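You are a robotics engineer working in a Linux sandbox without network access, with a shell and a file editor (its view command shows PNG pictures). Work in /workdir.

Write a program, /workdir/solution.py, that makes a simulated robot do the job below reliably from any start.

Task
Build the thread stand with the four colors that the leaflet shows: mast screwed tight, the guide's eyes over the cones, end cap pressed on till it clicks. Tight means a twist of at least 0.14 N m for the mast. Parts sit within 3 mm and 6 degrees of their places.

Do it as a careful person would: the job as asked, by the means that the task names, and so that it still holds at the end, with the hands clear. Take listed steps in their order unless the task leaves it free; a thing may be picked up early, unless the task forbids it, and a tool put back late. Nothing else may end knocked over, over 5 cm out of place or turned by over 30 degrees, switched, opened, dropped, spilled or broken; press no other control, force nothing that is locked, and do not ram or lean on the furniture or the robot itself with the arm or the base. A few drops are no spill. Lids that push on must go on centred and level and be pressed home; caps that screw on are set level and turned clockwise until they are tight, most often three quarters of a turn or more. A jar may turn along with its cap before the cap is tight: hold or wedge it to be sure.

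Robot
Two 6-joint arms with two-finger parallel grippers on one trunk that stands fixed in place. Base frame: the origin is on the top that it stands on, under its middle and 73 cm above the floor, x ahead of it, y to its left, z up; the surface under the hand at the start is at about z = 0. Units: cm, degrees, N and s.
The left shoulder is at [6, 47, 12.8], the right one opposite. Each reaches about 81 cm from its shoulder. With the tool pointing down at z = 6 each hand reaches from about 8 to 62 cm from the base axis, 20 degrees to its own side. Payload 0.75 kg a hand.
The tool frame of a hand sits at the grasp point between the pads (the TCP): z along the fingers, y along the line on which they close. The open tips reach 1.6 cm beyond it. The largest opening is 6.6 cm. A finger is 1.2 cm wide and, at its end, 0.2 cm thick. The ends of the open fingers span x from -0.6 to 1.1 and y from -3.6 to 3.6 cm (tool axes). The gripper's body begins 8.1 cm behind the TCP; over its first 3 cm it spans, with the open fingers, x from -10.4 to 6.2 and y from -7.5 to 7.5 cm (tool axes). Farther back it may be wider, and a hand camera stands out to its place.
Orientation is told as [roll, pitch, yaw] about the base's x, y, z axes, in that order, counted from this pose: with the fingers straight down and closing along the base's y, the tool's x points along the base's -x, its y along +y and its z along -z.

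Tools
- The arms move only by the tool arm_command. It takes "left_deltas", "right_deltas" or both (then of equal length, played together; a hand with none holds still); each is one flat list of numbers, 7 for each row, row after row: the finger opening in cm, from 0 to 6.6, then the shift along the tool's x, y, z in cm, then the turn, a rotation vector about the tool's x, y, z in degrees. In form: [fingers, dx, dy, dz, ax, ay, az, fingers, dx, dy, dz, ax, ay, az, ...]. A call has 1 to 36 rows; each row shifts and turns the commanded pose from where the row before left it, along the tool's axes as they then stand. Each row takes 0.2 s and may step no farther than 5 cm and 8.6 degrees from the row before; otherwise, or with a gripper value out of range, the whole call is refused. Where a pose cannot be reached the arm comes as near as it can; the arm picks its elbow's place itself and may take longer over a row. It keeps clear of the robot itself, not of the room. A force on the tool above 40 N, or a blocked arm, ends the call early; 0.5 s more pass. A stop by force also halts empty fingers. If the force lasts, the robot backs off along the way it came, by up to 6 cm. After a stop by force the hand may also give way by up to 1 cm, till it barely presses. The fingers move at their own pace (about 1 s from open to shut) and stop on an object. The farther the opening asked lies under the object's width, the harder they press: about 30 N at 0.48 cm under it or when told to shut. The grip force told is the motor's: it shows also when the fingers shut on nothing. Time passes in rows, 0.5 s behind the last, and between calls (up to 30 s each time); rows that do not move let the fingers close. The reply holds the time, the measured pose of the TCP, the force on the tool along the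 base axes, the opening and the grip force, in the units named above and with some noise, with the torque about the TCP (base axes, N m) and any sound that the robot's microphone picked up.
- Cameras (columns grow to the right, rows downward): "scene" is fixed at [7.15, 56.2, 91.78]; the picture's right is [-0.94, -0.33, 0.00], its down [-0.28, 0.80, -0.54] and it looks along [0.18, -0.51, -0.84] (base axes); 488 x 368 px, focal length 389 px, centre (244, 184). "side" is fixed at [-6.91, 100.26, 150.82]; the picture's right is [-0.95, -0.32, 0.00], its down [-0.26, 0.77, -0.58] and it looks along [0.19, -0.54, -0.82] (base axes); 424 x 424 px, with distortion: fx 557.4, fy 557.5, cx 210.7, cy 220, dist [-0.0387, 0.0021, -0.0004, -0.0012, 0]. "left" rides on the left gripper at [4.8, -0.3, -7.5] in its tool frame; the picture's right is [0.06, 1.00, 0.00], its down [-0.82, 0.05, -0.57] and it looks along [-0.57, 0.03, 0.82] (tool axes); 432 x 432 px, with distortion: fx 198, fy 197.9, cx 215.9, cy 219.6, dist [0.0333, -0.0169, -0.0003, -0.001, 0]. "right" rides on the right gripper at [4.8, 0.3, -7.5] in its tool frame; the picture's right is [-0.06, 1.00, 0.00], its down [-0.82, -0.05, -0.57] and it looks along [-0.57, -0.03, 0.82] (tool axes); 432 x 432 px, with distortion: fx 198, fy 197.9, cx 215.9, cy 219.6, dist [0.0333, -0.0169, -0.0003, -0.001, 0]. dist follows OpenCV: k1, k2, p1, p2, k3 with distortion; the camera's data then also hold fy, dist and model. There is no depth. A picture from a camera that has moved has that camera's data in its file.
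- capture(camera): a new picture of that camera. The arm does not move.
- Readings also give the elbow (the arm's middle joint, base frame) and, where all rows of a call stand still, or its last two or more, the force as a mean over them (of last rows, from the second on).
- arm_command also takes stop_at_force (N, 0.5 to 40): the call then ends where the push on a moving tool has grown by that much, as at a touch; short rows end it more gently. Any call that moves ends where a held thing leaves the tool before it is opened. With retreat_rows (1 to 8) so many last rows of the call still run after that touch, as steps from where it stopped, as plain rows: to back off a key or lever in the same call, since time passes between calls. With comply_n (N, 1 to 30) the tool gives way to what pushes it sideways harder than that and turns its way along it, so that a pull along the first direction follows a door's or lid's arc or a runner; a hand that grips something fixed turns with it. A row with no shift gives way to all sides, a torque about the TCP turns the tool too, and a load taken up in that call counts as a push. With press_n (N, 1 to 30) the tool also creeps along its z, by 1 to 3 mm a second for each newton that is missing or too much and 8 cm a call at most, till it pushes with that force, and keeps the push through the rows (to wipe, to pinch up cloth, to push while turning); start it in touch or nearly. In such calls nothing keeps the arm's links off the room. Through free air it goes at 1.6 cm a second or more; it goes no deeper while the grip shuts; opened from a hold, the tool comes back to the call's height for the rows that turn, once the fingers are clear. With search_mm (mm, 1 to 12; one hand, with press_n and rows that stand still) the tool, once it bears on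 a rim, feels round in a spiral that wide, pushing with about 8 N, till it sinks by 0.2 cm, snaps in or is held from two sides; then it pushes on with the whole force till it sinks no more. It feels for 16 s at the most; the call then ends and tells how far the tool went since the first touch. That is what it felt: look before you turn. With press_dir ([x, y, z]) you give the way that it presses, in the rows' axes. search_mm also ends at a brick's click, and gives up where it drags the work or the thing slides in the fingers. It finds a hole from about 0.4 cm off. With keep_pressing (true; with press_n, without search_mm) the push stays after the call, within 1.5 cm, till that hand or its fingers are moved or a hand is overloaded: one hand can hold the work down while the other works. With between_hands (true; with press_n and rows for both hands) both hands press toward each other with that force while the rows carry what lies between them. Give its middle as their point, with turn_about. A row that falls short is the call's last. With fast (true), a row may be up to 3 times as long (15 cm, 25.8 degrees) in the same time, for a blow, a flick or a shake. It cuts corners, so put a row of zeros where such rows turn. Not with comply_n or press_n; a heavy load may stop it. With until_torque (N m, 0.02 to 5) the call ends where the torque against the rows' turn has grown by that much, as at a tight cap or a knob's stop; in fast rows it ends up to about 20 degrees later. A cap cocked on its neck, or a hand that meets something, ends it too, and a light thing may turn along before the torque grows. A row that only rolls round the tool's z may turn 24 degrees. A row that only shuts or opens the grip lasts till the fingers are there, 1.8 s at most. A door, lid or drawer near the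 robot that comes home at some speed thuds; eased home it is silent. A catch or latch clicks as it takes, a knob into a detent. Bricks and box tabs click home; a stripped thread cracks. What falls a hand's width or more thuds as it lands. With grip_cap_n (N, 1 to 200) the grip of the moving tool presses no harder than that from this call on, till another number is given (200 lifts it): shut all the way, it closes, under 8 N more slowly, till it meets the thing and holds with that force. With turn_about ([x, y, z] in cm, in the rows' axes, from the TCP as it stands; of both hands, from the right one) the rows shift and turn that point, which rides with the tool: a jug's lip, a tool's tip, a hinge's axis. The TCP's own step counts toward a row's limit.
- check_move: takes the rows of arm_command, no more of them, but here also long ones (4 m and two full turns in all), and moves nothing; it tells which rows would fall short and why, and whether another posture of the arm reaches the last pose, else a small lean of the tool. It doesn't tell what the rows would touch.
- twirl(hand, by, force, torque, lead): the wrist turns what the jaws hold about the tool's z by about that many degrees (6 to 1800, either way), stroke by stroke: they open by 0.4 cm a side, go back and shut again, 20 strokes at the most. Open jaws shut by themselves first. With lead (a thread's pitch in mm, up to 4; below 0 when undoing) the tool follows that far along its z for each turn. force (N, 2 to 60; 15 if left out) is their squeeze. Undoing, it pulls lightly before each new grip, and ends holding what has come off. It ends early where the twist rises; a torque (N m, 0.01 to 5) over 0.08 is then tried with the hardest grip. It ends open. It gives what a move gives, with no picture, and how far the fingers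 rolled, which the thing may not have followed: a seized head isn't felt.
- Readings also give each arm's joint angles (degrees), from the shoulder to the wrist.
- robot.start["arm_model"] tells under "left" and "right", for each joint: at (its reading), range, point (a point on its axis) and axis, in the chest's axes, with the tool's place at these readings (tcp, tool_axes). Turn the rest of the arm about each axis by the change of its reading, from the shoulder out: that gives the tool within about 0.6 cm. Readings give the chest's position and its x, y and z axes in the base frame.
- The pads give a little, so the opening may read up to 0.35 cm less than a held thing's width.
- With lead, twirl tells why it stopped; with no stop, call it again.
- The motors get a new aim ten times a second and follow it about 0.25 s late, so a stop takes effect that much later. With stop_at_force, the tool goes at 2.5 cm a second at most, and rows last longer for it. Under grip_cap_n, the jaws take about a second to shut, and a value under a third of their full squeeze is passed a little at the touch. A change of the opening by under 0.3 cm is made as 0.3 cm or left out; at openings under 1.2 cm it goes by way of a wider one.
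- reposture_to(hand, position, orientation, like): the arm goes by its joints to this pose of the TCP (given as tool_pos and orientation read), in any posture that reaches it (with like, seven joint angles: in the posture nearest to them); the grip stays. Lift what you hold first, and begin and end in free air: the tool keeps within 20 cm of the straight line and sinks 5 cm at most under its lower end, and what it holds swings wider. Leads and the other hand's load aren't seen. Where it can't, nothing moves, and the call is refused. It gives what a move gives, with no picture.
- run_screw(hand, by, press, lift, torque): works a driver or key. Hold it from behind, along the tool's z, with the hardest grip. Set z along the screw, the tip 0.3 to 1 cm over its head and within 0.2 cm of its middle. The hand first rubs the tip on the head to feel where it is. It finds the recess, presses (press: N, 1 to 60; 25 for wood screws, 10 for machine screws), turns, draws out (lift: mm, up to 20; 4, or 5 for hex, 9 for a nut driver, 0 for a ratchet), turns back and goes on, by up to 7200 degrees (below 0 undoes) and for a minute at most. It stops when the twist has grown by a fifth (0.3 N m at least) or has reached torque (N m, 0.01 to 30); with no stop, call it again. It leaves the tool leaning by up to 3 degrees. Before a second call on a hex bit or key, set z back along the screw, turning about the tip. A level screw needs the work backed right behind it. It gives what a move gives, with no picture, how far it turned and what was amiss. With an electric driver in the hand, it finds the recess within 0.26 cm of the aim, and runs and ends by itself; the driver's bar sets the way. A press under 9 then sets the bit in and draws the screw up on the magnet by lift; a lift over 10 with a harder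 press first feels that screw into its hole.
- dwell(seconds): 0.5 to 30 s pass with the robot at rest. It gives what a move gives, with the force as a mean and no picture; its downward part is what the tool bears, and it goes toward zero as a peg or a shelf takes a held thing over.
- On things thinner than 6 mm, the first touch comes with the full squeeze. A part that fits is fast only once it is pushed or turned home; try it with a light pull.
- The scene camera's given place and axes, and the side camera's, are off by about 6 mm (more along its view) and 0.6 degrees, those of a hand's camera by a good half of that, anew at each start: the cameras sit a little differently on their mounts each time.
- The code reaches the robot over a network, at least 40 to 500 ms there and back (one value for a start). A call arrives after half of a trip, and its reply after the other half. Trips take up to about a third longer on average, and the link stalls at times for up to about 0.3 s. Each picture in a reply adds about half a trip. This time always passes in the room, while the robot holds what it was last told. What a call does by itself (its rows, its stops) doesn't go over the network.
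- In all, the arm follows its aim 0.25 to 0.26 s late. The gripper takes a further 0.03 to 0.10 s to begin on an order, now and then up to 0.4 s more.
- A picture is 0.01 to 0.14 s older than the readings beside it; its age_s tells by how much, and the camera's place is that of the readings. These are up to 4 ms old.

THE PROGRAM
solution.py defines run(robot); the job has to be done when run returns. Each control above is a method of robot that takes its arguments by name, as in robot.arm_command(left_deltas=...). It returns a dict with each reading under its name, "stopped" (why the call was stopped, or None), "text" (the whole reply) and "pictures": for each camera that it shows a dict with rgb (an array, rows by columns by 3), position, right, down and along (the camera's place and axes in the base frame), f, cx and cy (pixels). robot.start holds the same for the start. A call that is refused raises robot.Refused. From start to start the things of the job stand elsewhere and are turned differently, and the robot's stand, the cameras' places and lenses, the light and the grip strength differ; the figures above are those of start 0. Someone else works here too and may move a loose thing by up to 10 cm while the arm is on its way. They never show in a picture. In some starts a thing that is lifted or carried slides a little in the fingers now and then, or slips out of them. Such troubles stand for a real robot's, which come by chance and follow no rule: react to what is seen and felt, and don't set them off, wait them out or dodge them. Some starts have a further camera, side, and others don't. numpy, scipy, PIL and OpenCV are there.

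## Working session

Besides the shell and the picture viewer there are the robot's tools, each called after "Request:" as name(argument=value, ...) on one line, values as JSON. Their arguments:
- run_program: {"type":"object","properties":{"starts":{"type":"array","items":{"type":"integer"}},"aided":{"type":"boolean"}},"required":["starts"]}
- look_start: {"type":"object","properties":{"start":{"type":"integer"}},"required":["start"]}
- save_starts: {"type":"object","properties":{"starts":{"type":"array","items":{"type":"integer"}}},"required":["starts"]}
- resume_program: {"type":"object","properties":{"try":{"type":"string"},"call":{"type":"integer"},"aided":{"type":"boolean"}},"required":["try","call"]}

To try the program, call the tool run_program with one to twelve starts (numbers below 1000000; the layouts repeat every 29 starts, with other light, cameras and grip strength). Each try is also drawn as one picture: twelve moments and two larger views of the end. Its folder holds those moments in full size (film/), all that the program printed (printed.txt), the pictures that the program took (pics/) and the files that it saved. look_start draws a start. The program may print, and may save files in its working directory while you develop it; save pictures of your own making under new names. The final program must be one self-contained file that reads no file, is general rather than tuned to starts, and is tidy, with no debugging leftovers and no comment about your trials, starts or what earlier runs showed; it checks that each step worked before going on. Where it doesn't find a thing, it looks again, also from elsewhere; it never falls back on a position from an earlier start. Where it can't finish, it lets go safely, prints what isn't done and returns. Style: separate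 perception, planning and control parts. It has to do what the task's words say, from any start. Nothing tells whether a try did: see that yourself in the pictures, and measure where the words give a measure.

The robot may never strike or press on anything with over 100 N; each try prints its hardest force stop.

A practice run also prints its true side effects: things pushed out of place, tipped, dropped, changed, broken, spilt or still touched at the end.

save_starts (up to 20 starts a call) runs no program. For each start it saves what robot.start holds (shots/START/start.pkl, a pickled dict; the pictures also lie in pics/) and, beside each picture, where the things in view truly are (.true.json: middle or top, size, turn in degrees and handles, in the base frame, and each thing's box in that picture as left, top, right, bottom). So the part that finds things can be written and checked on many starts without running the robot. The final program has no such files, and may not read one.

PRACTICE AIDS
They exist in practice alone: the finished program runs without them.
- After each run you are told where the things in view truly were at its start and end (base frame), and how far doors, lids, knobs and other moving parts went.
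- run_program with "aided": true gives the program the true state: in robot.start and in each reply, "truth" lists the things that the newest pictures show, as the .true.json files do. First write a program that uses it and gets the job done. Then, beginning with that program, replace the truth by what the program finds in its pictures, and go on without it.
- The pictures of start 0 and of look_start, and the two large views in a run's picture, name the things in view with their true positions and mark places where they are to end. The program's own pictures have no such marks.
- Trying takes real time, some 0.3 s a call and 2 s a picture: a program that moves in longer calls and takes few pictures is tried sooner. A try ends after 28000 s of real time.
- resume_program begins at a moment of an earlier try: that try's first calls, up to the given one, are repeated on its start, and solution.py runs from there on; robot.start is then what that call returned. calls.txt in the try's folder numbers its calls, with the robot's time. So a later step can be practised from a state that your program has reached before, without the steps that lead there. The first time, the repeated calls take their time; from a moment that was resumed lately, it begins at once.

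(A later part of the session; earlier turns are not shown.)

```bash
cd /workdir && cat src/60_space.py src/65_plan.py
```

```text
# ======================================================================================
# Planning: postures and free paths
# ======================================================================================
EASY_POSTURE = np.array([[-150, 150], [-95, 64], [26, 170], [-130, 130], [14, 118], [-165, 165]])
BACK_OFF = 6.0


def segment_distance(points, a, b):
    along = np.clip((points - a) @ (b - a) / ((b - a) @ (b - a)), 0, 1)
    return np.linalg.norm(points - a - along[:, None] * (b - a), axis=1).min(initial=99.0)


def strain(q):
    """How awkward a posture is: a stretched elbow and a twisted or straight wrist work badly."""
    return (max(0, 45 - q[2]) / 10) ** 2 + (q[3] / 45) ** 2 + (max(0, 30 - q[4]) / 8) ** 2 + (q[5] / 110) ** 2


def joint_distance(a, b):
    """About how far, in cm, the hand goes between two postures."""
    return np.abs((b - a) * [0.9, 0.9, 0.7, 0.35, 0.4, 0.25]).max(-1)


def joint_path(corners):
    steps = [np.linspace(a, b, int(joint_distance(a, b) / 1.2) + 2)[1:] for a, b in zip(corners, corners[1:])]
    return np.vstack([corners[0]] + steps)


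def joint_steps(path, parts):
    """A path with each of its steps cut into parts."""
    return np.vstack([np.linspace(a, b, parts, endpoint=False) for a, b in zip(path, path[1:])])


class Space:
    """The room as one arm meets it, with what that arm carries."""

    def __init__(self, room, arm, opening, load=None, ignore=None, extra=()):
        self.arm, self.board, self.load, self.leaflets = arm, room.board, load, room.all(LEAFLET)
        clouds = [part.pose(part.shape.cloud) for part in room.others(ignore) if part.shape is not LEAFLET]
        self.obstacles = np.vstack([TRUNK.cloud[::3], *extra, *clouds])
        self.tall = self.obstacles[self.obstacles[:, 2] > 9]
        self.fingers = finger_shape(round(opening, 1))

    def posture(self, pose):
        """Joint angles for a tool pose, or None where it isn't in easy reach."""
        q = self.arm.solve(pose)
        if q is None or (q < EASY_POSTURE[:, 0]).any() or (q > EASY_POSTURE[:, 1]).any():
            return None
        return q

    def gap(self, q, low=False):
        """The least distance of arm and load from anything. If `low`, the fingers may skim what is under them."""
        tool, joints = self.arm.place(q)
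        body, fingers = tool(HAND_BODY.corners), tool(self.fingers.corners)
        hand = np.vstack([body, fingers])
        local = tool.local(self.obstacles)
        skim = (fingers[:, 2] - ground_height(self.board, fingers)).min()
        beside = local[self.obstacles[:, 2] > fingers[:, 2].min() - 0.1] if low else local
        gaps = [HAND_BODY.distance(local), self.fingers.distance(beside) + 0.6 * low,
                (body[:, 2] - ground_height(self.board, body)).min(), 6.0 if low and skim > 0 else skim,
                flat_distance(tool.p, joints[1]) - 12, ([68, 88] - np.abs(hand[:, :2])).min(),
                segment_distance(self.tall, joints[3], joints[4]) - 4.5,
                segment_distance(self.tall, joints[2], joints[3]) - 3.5,
                segment_distance(self.tall, joints[1], joints[2]) - 3.5]
        if self.load:
            pose = tool @ self.load.pose
            corners = pose(self.load.shape.corners[::4])
            hand = np.vstack([hand, corners])
            gaps += [self.load.shape.distance(pose.local(self.obstacles)),
                     (corners[:, 2] - ground_height(self.board, corners)).min()]
        return min(gaps + [LEAFLET.distance(leaflet.pose.local(hand)) - 0.5 for leaflet in self.leaflets])

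    def backed(self, pose, distance=BACK_OFF):
        """A tool pose drawn back along the fingers, leaning outward as far as it takes to reach it; or None."""
        back = pose @ Pose((0, 0, -distance))
        outward = cross(unit((pose.p - self.arm.chain.shoulder) * [1, 1, 0]), UP)
        options = (back.turned(outward * lean) for lean in range(0, 21, 4))
        return next((option for option in options if self.posture(option) is not None), None)

    def best(self, options, rise, limit=np.inf):
        """Of (cost, tool pose) options to work at and `rise` (a vector) above, the least awkward: (cost, pose)."""
        rated = []
        for cost, pose in options:
            top = self.posture(pose.shifted(rise))
            q = None if top is None else self.posture(pose)
            if q is not None:
                rated.append((cost + max(strain(q), strain(top)), pose, q, top))
        best = (limit, None)
        for cost, pose, q, top in sorted(rated, key=lambda option: option[0]):
            if cost >= best[0]:
                break
            gap = self.gap(q, low=True)
            back = self.backed(pose) if gap > 0.8 else None
            if back:
                gap = min([gap] + [self.gap(way, low=True) for way in (top, (q + top) / 2, self.posture(back))])
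                if gap > 0.8 and cost + max(0, 3 - gap) ** 2 < best[0]:
                    best = (cost + max(0, 3 - gap) ** 2, pose)
        return best if best[1] else (np.inf, None)

    def _lifted(self, q, height):
        """This posture with the hand raised, and drawn in toward the shoulder as far as needed."""
        pose = self.arm.place(q)[0]
        inward = unit((self.arm.chain.shoulder - pose.p) * [1, 1, 0])
        options = (self.posture(pose.raised(height).shifted(inward * back)) for back in range(0, 18, 3))
        return next((found for found in options if found is not None), None)

    def _waypoints(self, start, goal):
        """Postures over both ends and scattered about the way between them."""
        found = [self._lifted(end, height) for end in (start, goal) for height in (4, 8, 13, 19, 26)]
        chance = np.random.default_rng(0)
        for share in np.linspace(0, 1, 90):
            pose = self.arm.place(start + share * (goal - start))[0]
            if self.load is not None and self.load.shape in (MAST, GUIDE):
                pose = Pose(pose.p, swing((pose @ self.load.pose).axis, UP) @ pose.R)
            found.append(self.posture(pose.shifted(chance.uniform((-18, -18, -2), (18, 18, 14)))))
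        return [q for q in found if q is not None]

    def route(self, start, goal, clearance):
        """A short path between two postures that keeps a clearance, less only near its ends; or None."""
        ends = [min(clearance, self.gap(q)) - 0.15 for q in (start, goal)]

        def clear(q):
            ramps = (end + 0.1 * clearance * max(0, joint_distance(at, q) - 5) for end, at in zip(ends, (start, goal)))
            return self.gap(q) >= min(clearance, *ramps)

        def free(a, b):
            return all(clear(q) for q in np.random.default_rng(0).permutation(joint_path([a, b])))

        if free(start, goal):
            return joint_path([start, goal])
        nodes = np.array([start, goal] + [q for q in self._waypoints(start, goal) if clear(q)])
        lengths, checked = joint_distance(nodes[:, None], nodes[None]) + 6.0, set()
        while True:
            before, order = dijkstra(lengths, indices=1, return_predecessors=True)[1], [0]
            if before[0] < 0:
                return None
            while order[-1] != 1:
                order.append(before[order[-1]])
            for a, b in zip(order, order[1:]):
                if (a, b) not in checked and not free(nodes[a], nodes[b]):
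                    lengths[a, b] = lengths[b, a] = 0
                    break
                checked.add((a, b))
            else:
                return joint_path(nodes[order])
# ======================================================================================
# Planning: steps, holds and relays
# ======================================================================================
LIFT = 4.0
HOVER = 1.6
RELAY_COST = 6.0


class Hold:
    """The tool's pose on a part, the part's width between the pads, and how little it is liked."""

    def __init__(self, pose, width, cost=0.0):
        self.pose, self.width = pose, width
        self.lean = angle_between(pose.axis, -UP)
        self.cost = cost + (self.lean / 15) ** 2
        self.wide, self.loose = min(width + 2.1, FULL_OPENING), min(width + 1.4, FULL_OPENING)


def held(load, width):
    """The hold that the hand has on its load."""
    pose = load.pose.inverse()
    return Hold(flat_pose(0, 0, 0, 90 - heading(pose.R[:, 1])) @ pose if load.shape.spins else pose, width)


def round_holds(height, width, leans, back=0.0, cost=0.0):
    return [Hold(tool_pose(UP * height, 0, lean) @ Pose((0, 0, -back)), width, cost) for lean in leans]


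def flat_holds(x, y, yaws, width, cost=0.0):
    """Holds on a flat part, as low as the finger tips allow."""
    return [Hold(tool_pose((x, y, 0.25 + 1.6 * np.cos(lean) + 0.65 * abs(np.sin(lean))), yaw, np.degrees(lean)), width, cost)
            for yaw in yaws for lean in np.radians(range(-40, 41, 10))]


class Handling:
    """How a sort of part is held and fitted. It meets its pin `entry` above its seat and goes on if it is
    within `play` of it, in a hold that leans by `lean` at most. Set down tipped by up to `slack`, it rights itself."""

    def __init__(self, holds, entry, play, lean, slack):
        self.holds, self.entry, self.play, self.lean, self.slack = holds, entry, play, lean, slack


HANDLING = {
    HOLDER: Handling(round_holds(2.4, 3.8, (0, 10, 20, 30, 40), 0.2) + round_holds(2.0, 3.9, (-60, 60)), 6.2, 0.18, 43, 22),
    MAST: Handling(round_holds(19.6, 2.5, (0, 8, 15, 22, 30)), 0.86, 0.11, 36, 0),
    GUIDE: Handling(flat_holds(0, -2.9, (90, -90), 1.2) + flat_holds(0, 0, (90, -90), 2.6, 3.0), 2.55, 0.14, 50, 0),
    CAP: Handling(round_holds(1.0, 2.1, (0, 10, 20, 30), 1.05) + round_holds(1.0, 2.1, (-55, 55), 1.05), 1.15, 0.16, 38, 22),
    **{cone: Handling(round_holds(7.2, 4.4, (0, 10, 20, 30, 40, 48)) + round_holds(6.5, 4.4, (-52, -44, 44, 52), cost=1.0),
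                      5.75, 0.5, 58, 8) for cone in CONES.values()},
}


class Search:
    """Where a pin may really be, as offsets from where it is seen, after each miss."""
    OFFSETS = block(np.linspace(-0.8, 0.8, 41), np.linspace(-0.8, 0.8, 41), (0,))

    def __init__(self, play):
        self.play, self.odds = play, (1 + np.sum(self.OFFSETS ** 2, 1) / (1.5 * play) ** 2) ** -2

    def missed(self, offset):
        self.odds *= 1 - 0.7 * np.exp(-np.sum((self.OFFSETS - offset)[:, :2] ** 2, 1) / self.play ** 2)

    def likeliest(self):
        return self.OFFSETS[ndimage.gaussian_filter(self.odds.reshape(41, 41), 2.5).argmax()]


class Step:
    """Fitting one part: its seat on the base, and the part that it goes onto."""

    def __init__(self, shape, on_support, support=BASE, support_seat=(0, 0, 0)):
        self.shape, self.on_support, self.support = shape, on_support, support
        self.seat, self.handling = Pose(on_support + support_seat), HANDLING[shape]

    def stations(self, base):
        """Poses of the part on its pin, from the seat upward."""
        return [base @ self.seat.raised(height) for height in np.arange(0, self.handling.entry, 1.0)]

    def accepts(self, base, pose):
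        """Whether a part at this pose sits on the seat."""
        at = (base @ self.seat).inverse() @ pose
        wobble = 0.06 * self.seat.p[2]
        return (np.hypot(*at.p[:2]) < 0.45 + wobble and -0.9 < at.p[2] < 0.45 and at.tilt < 9
                and (self.shape.spins or abs(at.yaw) < 2.5))


def assembly_steps(colours):
    """The leaflet's steps in their order. The mast's seat is the start of its thread."""
    mast = BOSS + UP * MAST_SEATED
    return ([Step(HOLDER, pin + UP * 0.1) for pin in PINS]
            + [Step(CONES[colour], pin + UP * 0.55) for colour, pin in zip(colours, PINS)]
            + [Step(MAST, BOSS + UP * MAST_STARTED), Step(GUIDE, UP * COLLAR[1], MAST, mast),
               Step(CAP, UP * HUB_HEIGHT, GUIDE, mast + UP * COLLAR[1])])


def look_alikes(shape, pose, count=24):
    """The poses in which a part looks just as in this one."""
    if not shape.spins:
        return [pose]
    plain = Pose(pose.p, rot(UP * heading(pose.axis)) @ rot([0, pose.tilt, 0]))
    return [plain @ flat_pose(0, 0, 0, 360 * k / count) for k in range(count)]


def cheapest(options):
    return min(options, key=lambda option: option[0], default=(np.inf,))


class Planner:
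    """Finds the easiest way to bring a part to its seat: straight there, or by way of a free spot,
    where it changes hands or holds."""

    def __init__(self, room, arms, step):
        self.room, self.arms, self.step, self.shape = room, arms, step, step.shape
        self.seat = room.one(BASE).pose @ step.seat
        self.candidates = [part for part in room.all(self.shape) if not part.seat]
        self.lone = self.candidates[0] if len(self.candidates) == 1 else None
        self.space = functools.cache(lambda arm, opening, ignore: Space(room, arm, opening, ignore=ignore))
        self.fitting, self.from_spot = functools.cache(self._fitting), functools.cache(self._from_spot)

    def lift(self, pose):
        """The shift that frees a part, also from its pin."""
        on_pin = np.hypot(*self.seat.local(pose.p)[:2]) < 2 and self.seat.local(pose.p)[2] > -1
        return self.seat.axis * (self.step.handling.entry + HOVER) if on_pin else UP * LIFT

    def taking(self, arm, hold, pose, part, count=24, limit=np.inf):
        """(cost, tool pose) for picking a part up."""
        tools = [alike @ hold.pose for alike in look_alikes(self.shape, pose, count)]
        options = [((pose.tilt > 45) * (angle_between(tool.axis, -UP) / 25) ** 2, tool)
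                   for tool in tools if abs(tool.R[2, 1]) < 0.4 and tool.axis[2] < -0.6]
        return self.space(arm, hold.wide, part).best(options, self.lift(pose), limit)

    def _fitting(self, arm, hold):
        """(cost, tool pose) for putting a held part on its seat."""
        if hold.lean > self.step.handling.lean:
            return np.inf, None
        options = [(hold.cost, alike @ hold.pose) for alike in look_alikes(self.shape, self.seat)]
        return self.space(arm, hold.loose, self.lone).best(options, self.seat.axis * (self.step.handling.entry + HOVER))

    def setting(self, arm, hold, spot, limit):
        """(cost, tool pose) for setting a held part down on a spot, tipped if the hold leans far."""
        tipped = min(self.step.handling.slack, max(0, hold.lean - 36)) * np.sign(hold.pose.axis[0])
        pose = Pose(R=rot([0, tipped, 0]))
        tool = pose.raised(-pose(self.shape.corners)[:, 2].min()) @ hold.pose
        options = [(hold.cost / 4, alike @ tool) for alike in look_alikes(self.shape, spot, 12)]
        return self.space(arm, hold.loose, self.lone).best(options, UP * LIFT, limit)

    def spots(self):
        """Poses on the board, or on the table before it, with room all round; the nearest to the seat first."""
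        board, obstacles = self.room.board, self.space(self.arms[0], FULL_OPENING, self.lone).obstacles
        found, yaws = [], [0] if self.shape.spins else range(0, 360, 30)
        for x, y, yaw in itertools.product((-21, -18, -9, -6, -3, 0, 3, 6, 9), range(-36, 37, 4), yaws):
            pose = board @ flat_pose(x, y, 0, yaw)
            outline = pose(self.shape.corners[::3] * [1, 1, 0])[:, None] + ring(1.5, 0.0, count=4)
            ground = ground_height(board, outline)
            pose.p[2] = ground.max()
            if np.ptp(ground) == 0 and outline[..., 0].min() > 9 and self.shape.distance(pose.local(obstacles)) > 2.0:
                found.append(pose)
        return sorted(found, key=lambda pose: flat_distance(pose.p, self.seat.p))

    def finishes(self):
        """The arms and holds that can fit the part, the best first: (cost, arm, hold)."""
        options = [(self.fitting(arm, hold)[0], arm, hold) for arm in self.arms for hold in self.step.handling.holds]
        return sorted((option for option in options if option[0] < np.inf), key=lambda option: option[0])

    def _from_spot(self, spot):
        best = self.finishes[0][0] + 12
        for cost, arm, hold in self.finishes:
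            if cost < best:
                best = min(best, cost + self.taking(arm, hold, spot, self.lone, 12, best - cost)[0])
        return best if best < self.finishes[0][0] + 12 else np.inf

    def relaying(self, arm, hold, limit):
        """(cost, tool pose) for setting a held part down so that it gets to its seat from there."""
        best = (np.inf, None)
        floor = RELAY_COST + self.finishes[0][0] if self.finishes and self.shape is not MAST else np.inf
        for spot in self.spots if floor < limit else ():
            bound = min(limit, best[0] - 0.5) - floor
            cost, tool = self.setting(arm, hold, spot, bound) if bound > 0 else (np.inf, None)
            if tool:
                best = cheapest([best, (cost + RELAY_COST + self.from_spot(spot), tool)])
        return best

    def destination(self, arm, hold):
        """Where to take a held part: (tool pose, whether that is its seat)."""
        cost, tool = self.fitting(arm, hold)
        relay = self.relaying(arm, hold, cost - 1)
        if min(cost, relay[0]) == np.inf:
            raise Trouble(f"there is no way to bring the {self.shape.name} to its seat")
        return (relay[1], False) if relay[0] < cost - 1 else (tool, True)

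    def aside(self, arm, hold):
        """A tool pose that sets a held part down on any free spot."""
        for spot in self.spots:
            tool = self.setting(arm, hold, spot, np.inf)[1]
            if tool:
                return tool
        raise Trouble(f"there is no room to set the {self.shape.name} down")

    def grasp(self):
        """Which part to pick up and how: (part, arm, hold, tool pose)."""
        takes = [(*self.taking(arm, hold, part.pose, part), part, arm, hold)
                 for part in self.candidates for arm in self.arms for hold in self.step.handling.holds]
        takes = sorted((take for take in takes if take[1]), key=lambda take: take[0] + take[4].cost / 4)
        best = cheapest((cost + self.fitting(arm, hold)[0], part, arm, hold, tool) for cost, tool, part, arm, hold in takes)
        tried = set()
        for cost, tool, part, arm, hold in takes:
            if (arm, hold) not in tried:
                tried.add((arm, hold))
                best = cheapest([best, (cost + self.relaying(arm, hold, best[0] - cost - 0.5)[0], part, arm, hold, tool)])
        if best[0] == np.inf:
            raise Trouble(f"there is no {self.shape.name} that can be brought to its seat")
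        return best[1:]


def thread_axis(base, mast):
    """The frame that the mast turns in, from where its collar is seen, half way down the thread."""
    collar = base.local(mast(UP * np.mean(COLLAR)))
    return base @ Pose((*collar[:2], BOSS[2] + (MAST_STARTED + MAST_SEATED) / 2))


def stroke(space, axis, hold):
    """The longest clockwise turn, in steps of 10 degrees, that a hand can make round the mast: tool poses."""
    tools = [axis @ flat_pose(0, 0, 0, -angle) @ hold for angle in range(0, 720, 10)]
    best, run, last = [], [], None
    for tool in tools:
        q = space.posture(tool)
        easy = q is not None and q[2] > 30 and abs(q[3]) < 50
        run = (run if last is not None and np.abs(q - last).max() < 30 else []) + [tool] if easy else []
        best, last = max(best, run, key=len), q if easy else None
    return best


def screwing_plan(room, arms, mast):
    """The arm and the hold that turn the mast best: (arm, hold)."""
    options = []
    for arm, hold in itertools.product(arms, round_holds(19.6, 2.5, (0, 4, 8, 12, 16, 22, 30))):
        space = Space(room, arm, hold.wide, ignore=mast)
        tools = stroke(space, mast.pose, hold.pose)
        if len(tools) > 5 and space.backed(tools[len(tools) // 2]):
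            worst = max(strain(space.posture(tool) * [1, 1, 1, 1, 1, 0]) for tool in tools)
            options.append((40 / len(tools) + hold.lean / 5 + worst, arm, hold))
    if not options:
        raise Trouble("no hand can turn the mast")
    return cheapest(options)[1:]


def side_views(space, point):
    """Up to three tool poses from which the hand's camera sees a point from close by and from different sides."""
    outward, found = heading(point - space.arm.chain.shoulder), []
    for side in (-70, 0, 70):
        tools = [tool_pose(point, outward + side + turn, lean) @ Pose((-1, 0, -back))
                 for turn in (-20, 0, 20) for lean in (10, 25, 40) for back in (8, 12)]
        options = [(strain(q) + abs(tool.tilt - 155) / 15 + np.linalg.norm(tool.p - point) / 4, tool)
                   for tool in tools for q in [space.posture(tool)] if q is not None and space.gap(q) > 2.5]
        found += cheapest(options)[1:]
    return found
```

```bash
cd /workdir && cat src/70_control.py src/80_worker.py
```

```text
# ======================================================================================
# Control: moving soft arms accurately
# ======================================================================================
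class Arm:
    """One arm. Its joints trail their commands by a sag and by a play that follows the last move."""
    SAG = np.array([0.0, -0.88, -0.45, 0.0, 0.0, 0.0])
    PLAY = np.array([0.16, 0.75, 0.38, 0.17, 0.17, 0.16])
    FINE = np.array([0.0, 0.3, 0.3, 1.0, 1.0, 0.0])  # how fit each joint is for small steps
    STIFFNESS = np.array([43.0, 265.0, 227.0, 10.4, 37.0, 10.4])  # N m a radian

    def __init__(self, hand, calibration):
        self.hand, self.calibration, self.chain = hand, calibration, calibration.chains[hand]
        self.way, self.aim = np.zeros(6), None
        self.grip, self.load, self.width = FULL_OPENING, None, None

    def note(self, reply):
        turn = Rotation.from_euler("xyz", reply[self.hand + "_orientation"], degrees=True).as_matrix()
        self.read = Pose(reply[self.hand + "_tool_pos"], turn @ TOOL_DOWN)
        self.opening = reply[self.hand + "_opening"]
        self.force = np.array(reply[self.hand + "_contact_force"])
        self.torque = np.array(reply[self.hand + "_torque"])
        joints, finer = np.array(reply[self.hand + "_joint angles"])[Chain.JOINTS], self.chain.inverse(self.read)
        self.read_q = finer if finer is not None and np.abs(finer - joints).max() < 2 else joints

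    def resume(self):
        """Takes the command to be where a free arm's would be."""
        self.aim = self.read_q + self.SAG + self.way * self.PLAY

    @property
    def q(self):
        return self.read_q + self.calibration.offsets(self.hand, self.read_q)

    @property
    def pose(self):
        return self.place(self.q)[0]

    def place(self, q):
        """The true tool pose and a point on each joint's axis, for true joint angles."""
        tool, _, joints = self.chain.forward(q)
        return tool.shifted(self.calibration.shift(self.hand)), joints

    def solve(self, pose):
        return self.chain.inverse(pose.shifted(-self.calibration.shift(self.hand)))

    def line(self, start, goal):
        """Postures along a straight line between two tool poses."""
        count = int(max(np.linalg.norm(goal.p - start.p), np.linalg.norm(rotvec(start.R.T @ goal.R)) / 4) / 1.5) + 2
        path = [self.solve(start.toward(goal, share)) for share in np.linspace(0, 1, count)]
        if any(q is None for q in path):
            raise Trouble("a place is out of reach")

    def steer(self, q, point):
        """The joints' steps for each cm that a point of the tool is to go along x, y and z."""
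        tool, axes, joints = self.chain.forward(q)
        return self.FINE[:, None] * np.linalg.pinv(Chain.jacobian(axes, joints, tool(point))[3:] * self.FINE)

    def bend(self, q, force):
        """How far the joints' command must lie beyond a posture for the tool to push with a force."""
        tool, axes, joints = self.chain.forward(q)
        return np.degrees(cross(axes, tool.p - joints) @ force / 100 / self.STIFFNESS)

    def cloud(self):
        tool, joints = self.place(self.q)
        links = np.vstack([np.linspace(joints[1], joints[2], 12), np.linspace(joints[2], joints[4], 12)])
        hand = np.vstack([HAND_BODY.cloud[::5], finger_shape(round(self.opening, 1)).cloud[::3]])
        return np.vstack([tool(hand)] + [links + 4 * side for side in np.vstack([np.eye(3), -np.eye(3)])])

    def paced(self, path, speed):
        """The path cut into rows of at most `speed` cm, with a gentle start and end."""
        poses = [self.chain.forward(q)[0] for q in path]
        length = np.r_[0, np.cumsum([max(np.linalg.norm(b.p - a.p), 0.55 * np.linalg.norm(rotvec(a.R.T @ b.R)), 1e-6)
                                     for a, b in zip(poses, poses[1:])])]
        steps = next(s for s in (np.minimum(np.minimum(np.arange(1, n + 1), np.arange(n, 0, -1) - 0.4) / 2.5, 1)
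                                 for n in itertools.count(1)) if speed * s.sum() >= length[-1])
        at = np.cumsum(steps) / steps.sum() * length[-1]
        return np.stack([np.interp(at, length, path[:, j]) for j in range(6)], 1)

    def rows(self, postures):
        """The rows that take the arm through these true postures."""
        rows, last, pose = [], self.q, self.chain.forward(self.aim)[0]
        for q in postures:
            moves = np.abs(q - last) > 0.15 * self.PLAY
            self.way, last = np.where(moves, np.sign(q - last), self.way), np.where(moves, q, last)
            offsets = self.calibration.offsets(self.hand, q - self.calibration.offsets(self.hand, q))
            self.aim = q - offsets + self.SAG + self.way * self.PLAY
            goal = self.chain.forward(self.aim)[0]
            count = int(max(np.linalg.norm(goal.p - pose.p) / 4.9, np.linalg.norm(rotvec(pose.R.T @ goal.R)) / 8.5)) + 1
            for k in range(count):
                step = pose.toward(goal, k / count).inverse() @ pose.toward(goal, (k + 1) / count)
                rows.append([self.grip, *step.p, *rotvec(step.R)])
            pose = goal
        return rows

    def still(self, count=1):
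        return [[self.grip, 0, 0, 0, 0, 0, 0]] * count


class Hands:
    """Both arms and their cameras."""

    def __init__(self, robot):
        self.robot = robot
        self.calibration = Calibration({hand: Chain(robot.start, hand) for hand in ("left", "right")})
        self.arms = self.left, self.right = [Arm(hand, self.calibration) for hand in ("left", "right")]
        self.gains = {hand: np.ones(3) for hand in ("left", "right")}
        self.heard = ""
        self.note(robot.start)
        for arm in self.arms:
            arm.resume()

    def other(self, arm):
        return self.right if arm is self.left else self.left

    def note(self, reply):
        self.heard += str(reply.get("heard") or "")
        for arm in self.arms:
            arm.note(reply)
        return reply

    def send(self, rows, **options):
        """Plays rows for one or both arms; tells whether they ended at the torque asked for."""
        count = max(len(own) for own in rows.values())
        rows = {arm: own + arm.still(count - len(own)) for arm, own in rows.items()}
        for first in range(0, count, 36):
            deltas = {arm.hand + "_deltas": [float(v) for row in own[first:first + 36] for v in row]
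                      for arm, own in rows.items()}
            stopped = self.note(self.robot.arm_command(**deltas, **options))["stopped"]
            if stopped:
                for arm in rows:
                    arm.way, arm.aim = np.zeros(6), arm.read_q.copy()
                if "until_torque" in options and "torque" in stopped:
                    return True
                raise Trouble(stopped)
        return False

    def follow(self, paths, speed=3.5, free=True, **options):
        """Moves arms along paths of true postures. `free` tells that nothing is in the way."""
        stopped = self.send({arm: arm.rows(arm.paced(path, speed)) for arm, path in paths.items()}, **options)
        if free and not stopped:
            for arm in paths:
                arm.resume()
        return stopped

    def set_grip(self, arm, opening, **options):
        arm.grip = float(np.clip(opening, 0, FULL_OPENING))
        self.send({arm: arm.still(2)}, **options)

    def relax(self, arm):
        """Takes out of the command whatever pushes on the work, so that nothing springs on release."""
        arm.way = np.zeros(6)
        self.send({arm: arm.rows([arm.q]) + arm.still()})

    def nudge(self, arm, shift, point):
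        """A small step of a point of the tool. It goes most of the way sideways, so as not to overshoot."""
        q, arm.way = arm.q, arm.way * (arm.FINE > 0)
        self.follow({arm: np.array([q, q + arm.steer(q, point) @ (shift * [0.8, 0.8, 1.0])])})

    def picture(self, arm):
        picture = self.robot.capture(camera=arm.hand)["pictures"][arm.hand]
        view = View(picture, arm.hand, arm.read_q, arm.read, arm.opening)
        self.gains[arm.hand] = view.balance(self.gains[arm.hand])
        return view

    def look(self, arm):
        view = self.picture(arm)
        self.calibration.add(view)
        return view
# ======================================================================================
# Control: looking, picking and placing
# ======================================================================================
# Tool poses (x, y, z, yaw, lean) of the left hand, mirrored for the right one, that overlook the table.
INNER_SURVEY = [(27, 17, 30, -35, 0), (31, 19, 30, -80, -12), (30, 24, 30, 100, 0)]
OUTER_SURVEY = [(26, 20, 30, 10, 15), (35, 30, 30, -20, -7), (36, 38, 31, 80, -5), (30, 47, 31, 30, -10),
                (38, 50, 30, -70, 12)]
PARKING = [(25, 36, 33, -20, 0), (24, 28, 35, -35, 0), (30, 44, 35, -10, 0), (32, 32, 38, -25, 0)]
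EMPTY = 0.4  # fingers shut farther than this hold nothing


def mirrored(arm, spot, shift=(0, 0, 0)):
    x, y, z, yaw, lean = spot
    side = 1 if arm.hand == "left" else -1
    return tool_pose(np.array([x, side * y, z]) + shift, side * yaw, lean)


class Worker:
    """Single moves of the hands among the parts."""

    def __init__(self, robot):
        self.hands = Hands(robot)
        self.arms, self.room = self.hands.arms, Room(self.hands.calibration)

    def space(self, arm):
        return Space(self.room, arm, max(arm.grip, arm.opening), arm.load, extra=[self.hands.other(arm).cloud()])

    def travel(self, arm, pose):
        space, goal = self.space(arm), arm.solve(pose)
        if goal is not None and space.gap(goal, low=True) > 0.3:
            for clearance, speed in ((3.5, 3.6), (1.5, 2.2)):
                path = space.route(arm.q, goal, clearance)
                if path is not None:
                    self.hands.follow({arm: path}, speed)
                    return
        raise Trouble(f"there is no free way for the {arm.hand} hand")

    def slide(self, arm, *poses, speed=2.0, free=True):
        """Moves along straight lines."""
        path = [arm.line(start, goal) for start, goal in zip((arm.pose,) + poses, poses)]
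        self.hands.follow({arm: np.vstack(path)}, speed, free)

    def settle(self, arm, pose, tolerance):
        """Brings the fingers to where a pose has them, within a tolerance sideways."""
        for _ in range(4):
            miss = pose.p - arm.pose.p
            if np.hypot(*miss[:2]) < tolerance and abs(miss[2]) < 0.2:
                return
            self.hands.nudge(arm, miss, (0, 0, 0))

    def park(self, arm):
        spots, space = [mirrored(arm, spot) for spot in PARKING], self.space(arm)
        if min(np.linalg.norm(arm.pose.p - spot.p) for spot in spots) > 2:
            self.travel(arm, max(spots, key=lambda spot: min(space.gap(arm.solve(spot)), 4.0)))

    def back_off(self, arm):
        space = self.space(arm)
        pose = space.backed(arm.pose) or space.backed(arm.pose, BACK_OFF / 2)
        if pose:
            self.slide(arm, pose, speed=1.6, free=False)
            arm.resume()

    def look(self, arm):
        view = self.hands.look(arm)
        if arm.load:
            if arm.opening < EMPTY:
                raise Trouble(f"the {arm.load.shape.name} has slipped out of the fingers")
            if fit_load(view, arm.load):
                arm.width = arm.opening
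            arm.load.doubted = abs(arm.opening - arm.width) > 0.15
        self.room.check(view)
        return view

    def sweep(self, arms, spots, shift, take):
        """Pictures from survey poses, which lie above everything on the table."""
        views = []
        for spot in spots:
            self.hands.follow({arm: joint_path([arm.q, arm.solve(mirrored(arm, spot, shift))]) for arm in arms}, 4.2)
            views += [take(arm) for arm in arms]
        return views

    def first_survey(self):
        """Looks over the table, calibrates the arms on the board and finds the parts."""
        hands, calibration = self.hands, self.hands.calibration
        views = [hands.picture(arm) for arm in self.arms]
        hands.follow({arm: joint_path([arm.q, arm.q - [0, 10, 0, 0, 0, 0]]) for arm in self.arms})
        for shift in ((0, 0, 0), (2, 0, 2), (-2, 0, 1)):
            views += self.sweep(self.arms, INNER_SURVEY, np.array(shift), hands.picture)
            calibration.seed_board(views)
            views += self.sweep(self.arms, OUTER_SURVEY, shift + self.board_shift(), hands.picture)
            if calibration.solve(views) > 0.9:
                self.room.take_stock(views)
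                return views
        raise Trouble("the arms can't be calibrated on the board")

    def board_shift(self):
        return np.array([0.0, np.clip(self.room.board.p[1], -10, 10), 0.0])

    def survey(self, turn, step=None):
        """Looks over the table again with the empty hands, from other places for each turn."""
        arms = [arm for arm in self.arms if not arm.load]
        shift = np.array([(0, 0, 2), (3, 0, 2), (-2, 0, 3)][turn % 3])
        for arm in sorted(self.arms, key=lambda arm: abs(arm.pose.p[1])):
            self.park(arm)
        for arm in arms:
            arm.grip = FULL_OPENING
            self.travel(arm, mirrored(arm, INNER_SURVEY[0], shift))
        views = self.sweep(arms, INNER_SURVEY, shift, self.hands.look)
        views += self.sweep(arms, OUTER_SURVEY, shift + self.board_shift(), self.hands.look)
        self.room.take_stock(views, [arm.load.shape for arm in self.arms if arm.load], step)
        return views

    def inspect(self, part):
        """Tells from close by, and from several sides, how a small part lies."""
        arm = min(self.arms, key=lambda arm: flat_distance(arm.chain.shoulder, part.middle))
        self.park(self.hands.other(arm))
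        arm.grip, views = FULL_OPENING, []
        for pose in side_views(self.space(arm), part.middle):
            self.travel(arm, pose)
            views.append(self.look(arm))
        floor = np.r_[part.middle[:2], ground_height(self.room.board, part.middle)]
        self.room.parts.remove(part)
        fit = fit_resting(views, part.shape, [part.pose] + [pose.shifted(floor) for pose in rest_poses(part.shape)], self.room)
        if not fit.holds():
            raise Trouble(f"the {part.shape.name} is not where it was")
        part.pose = fit.pose
        self.room.parts.append(part)

    def pick(self, part, arm, hold, tool, lift):
        """Picks a part up, unless a last look shows that it has to be planned anew."""
        self.park(self.hands.other(arm))
        arm.grip, before = hold.wide, part.pose
        self.travel(arm, self.space(arm).backed(tool))
        if not self.room.refit(part, [self.look(arm)]):
            raise Trouble(f"the {part.shape.name} is not where it was")
        planned, tool = tool, part.pose @ before.inverse() @ tool
        if np.linalg.norm(tool.p - planned.p) > 1.0:
            return
        self.slide(arm, tool @ Pose((0, 0, -0.5)))
        self.settle(arm, tool, 0.18)
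        self.hands.set_grip(arm, 0)
        if abs(arm.opening - hold.width) > 0.7:
            raise Trouble(f"the fingers did not close on the {part.shape.name} as they should")
        self.take_over(arm, part)
        self.slide(arm, arm.pose.shifted(lift), speed=1.2)
        self.look(arm)

    def take_over(self, arm, part):
        self.room.parts.remove(part)
        arm.load, arm.width = Part(part.shape, arm.pose.inverse() @ part.pose), arm.opening

    def release(self, arm, pose):
        """Lets go of the load, which should come to rest at a pose, and sees where it is."""
        part = Part(arm.load.shape, pose)
        self.hands.relax(arm)
        arm.load = None
        self.room.parts.append(part)
        self.hands.set_grip(arm, arm.opening + 1.5)
        arm.resume()
        self.back_off(arm)
        view = self.look(arm)
        if not self.room.refit(part, [view]):
            raise Trouble(f"the {part.shape.name} is not where it was put")
        return view

    def put_down(self, arm, tool):
        self.travel(arm, tool.raised(LIFT))
        self.look(arm)
        ground = ground_height(self.room.board, tool.p)
        tool = tool.raised(ground - (tool @ arm.load.pose)(arm.load.shape.corners)[:, 2].min())
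        self.slide(arm, tool.raised(0.6))
        self.slide(arm, tool.raised(-0.35), speed=0.5, free=False)
        pose = arm.pose @ arm.load.pose
        self.release(arm, flat_pose(*pose.p[:2], ground, pose.yaw))

    def recover(self):
        """After trouble: forgets a load that is gone, opens empty hands and draws them clear."""
        self.hands.send({arm: arm.still() for arm in self.arms}, grip_cap_n=200)
        for arm in self.arms:
            if arm.opening < EMPTY:
                arm.load = None
            if not arm.load and arm.grip == 0:
                self.hands.relax(arm)
                self.hands.set_grip(arm, arm.opening + 2)
            if arm.load and self.space(arm).gap(arm.q) < 1:
                self.slide(arm, arm.pose.raised(HANDLING[arm.load.shape].entry + 1), speed=1.2, free=False)
            elif not arm.load and self.space(arm).gap(arm.q) < 2.5:
                self.back_off(arm)
            arm.resume()
```

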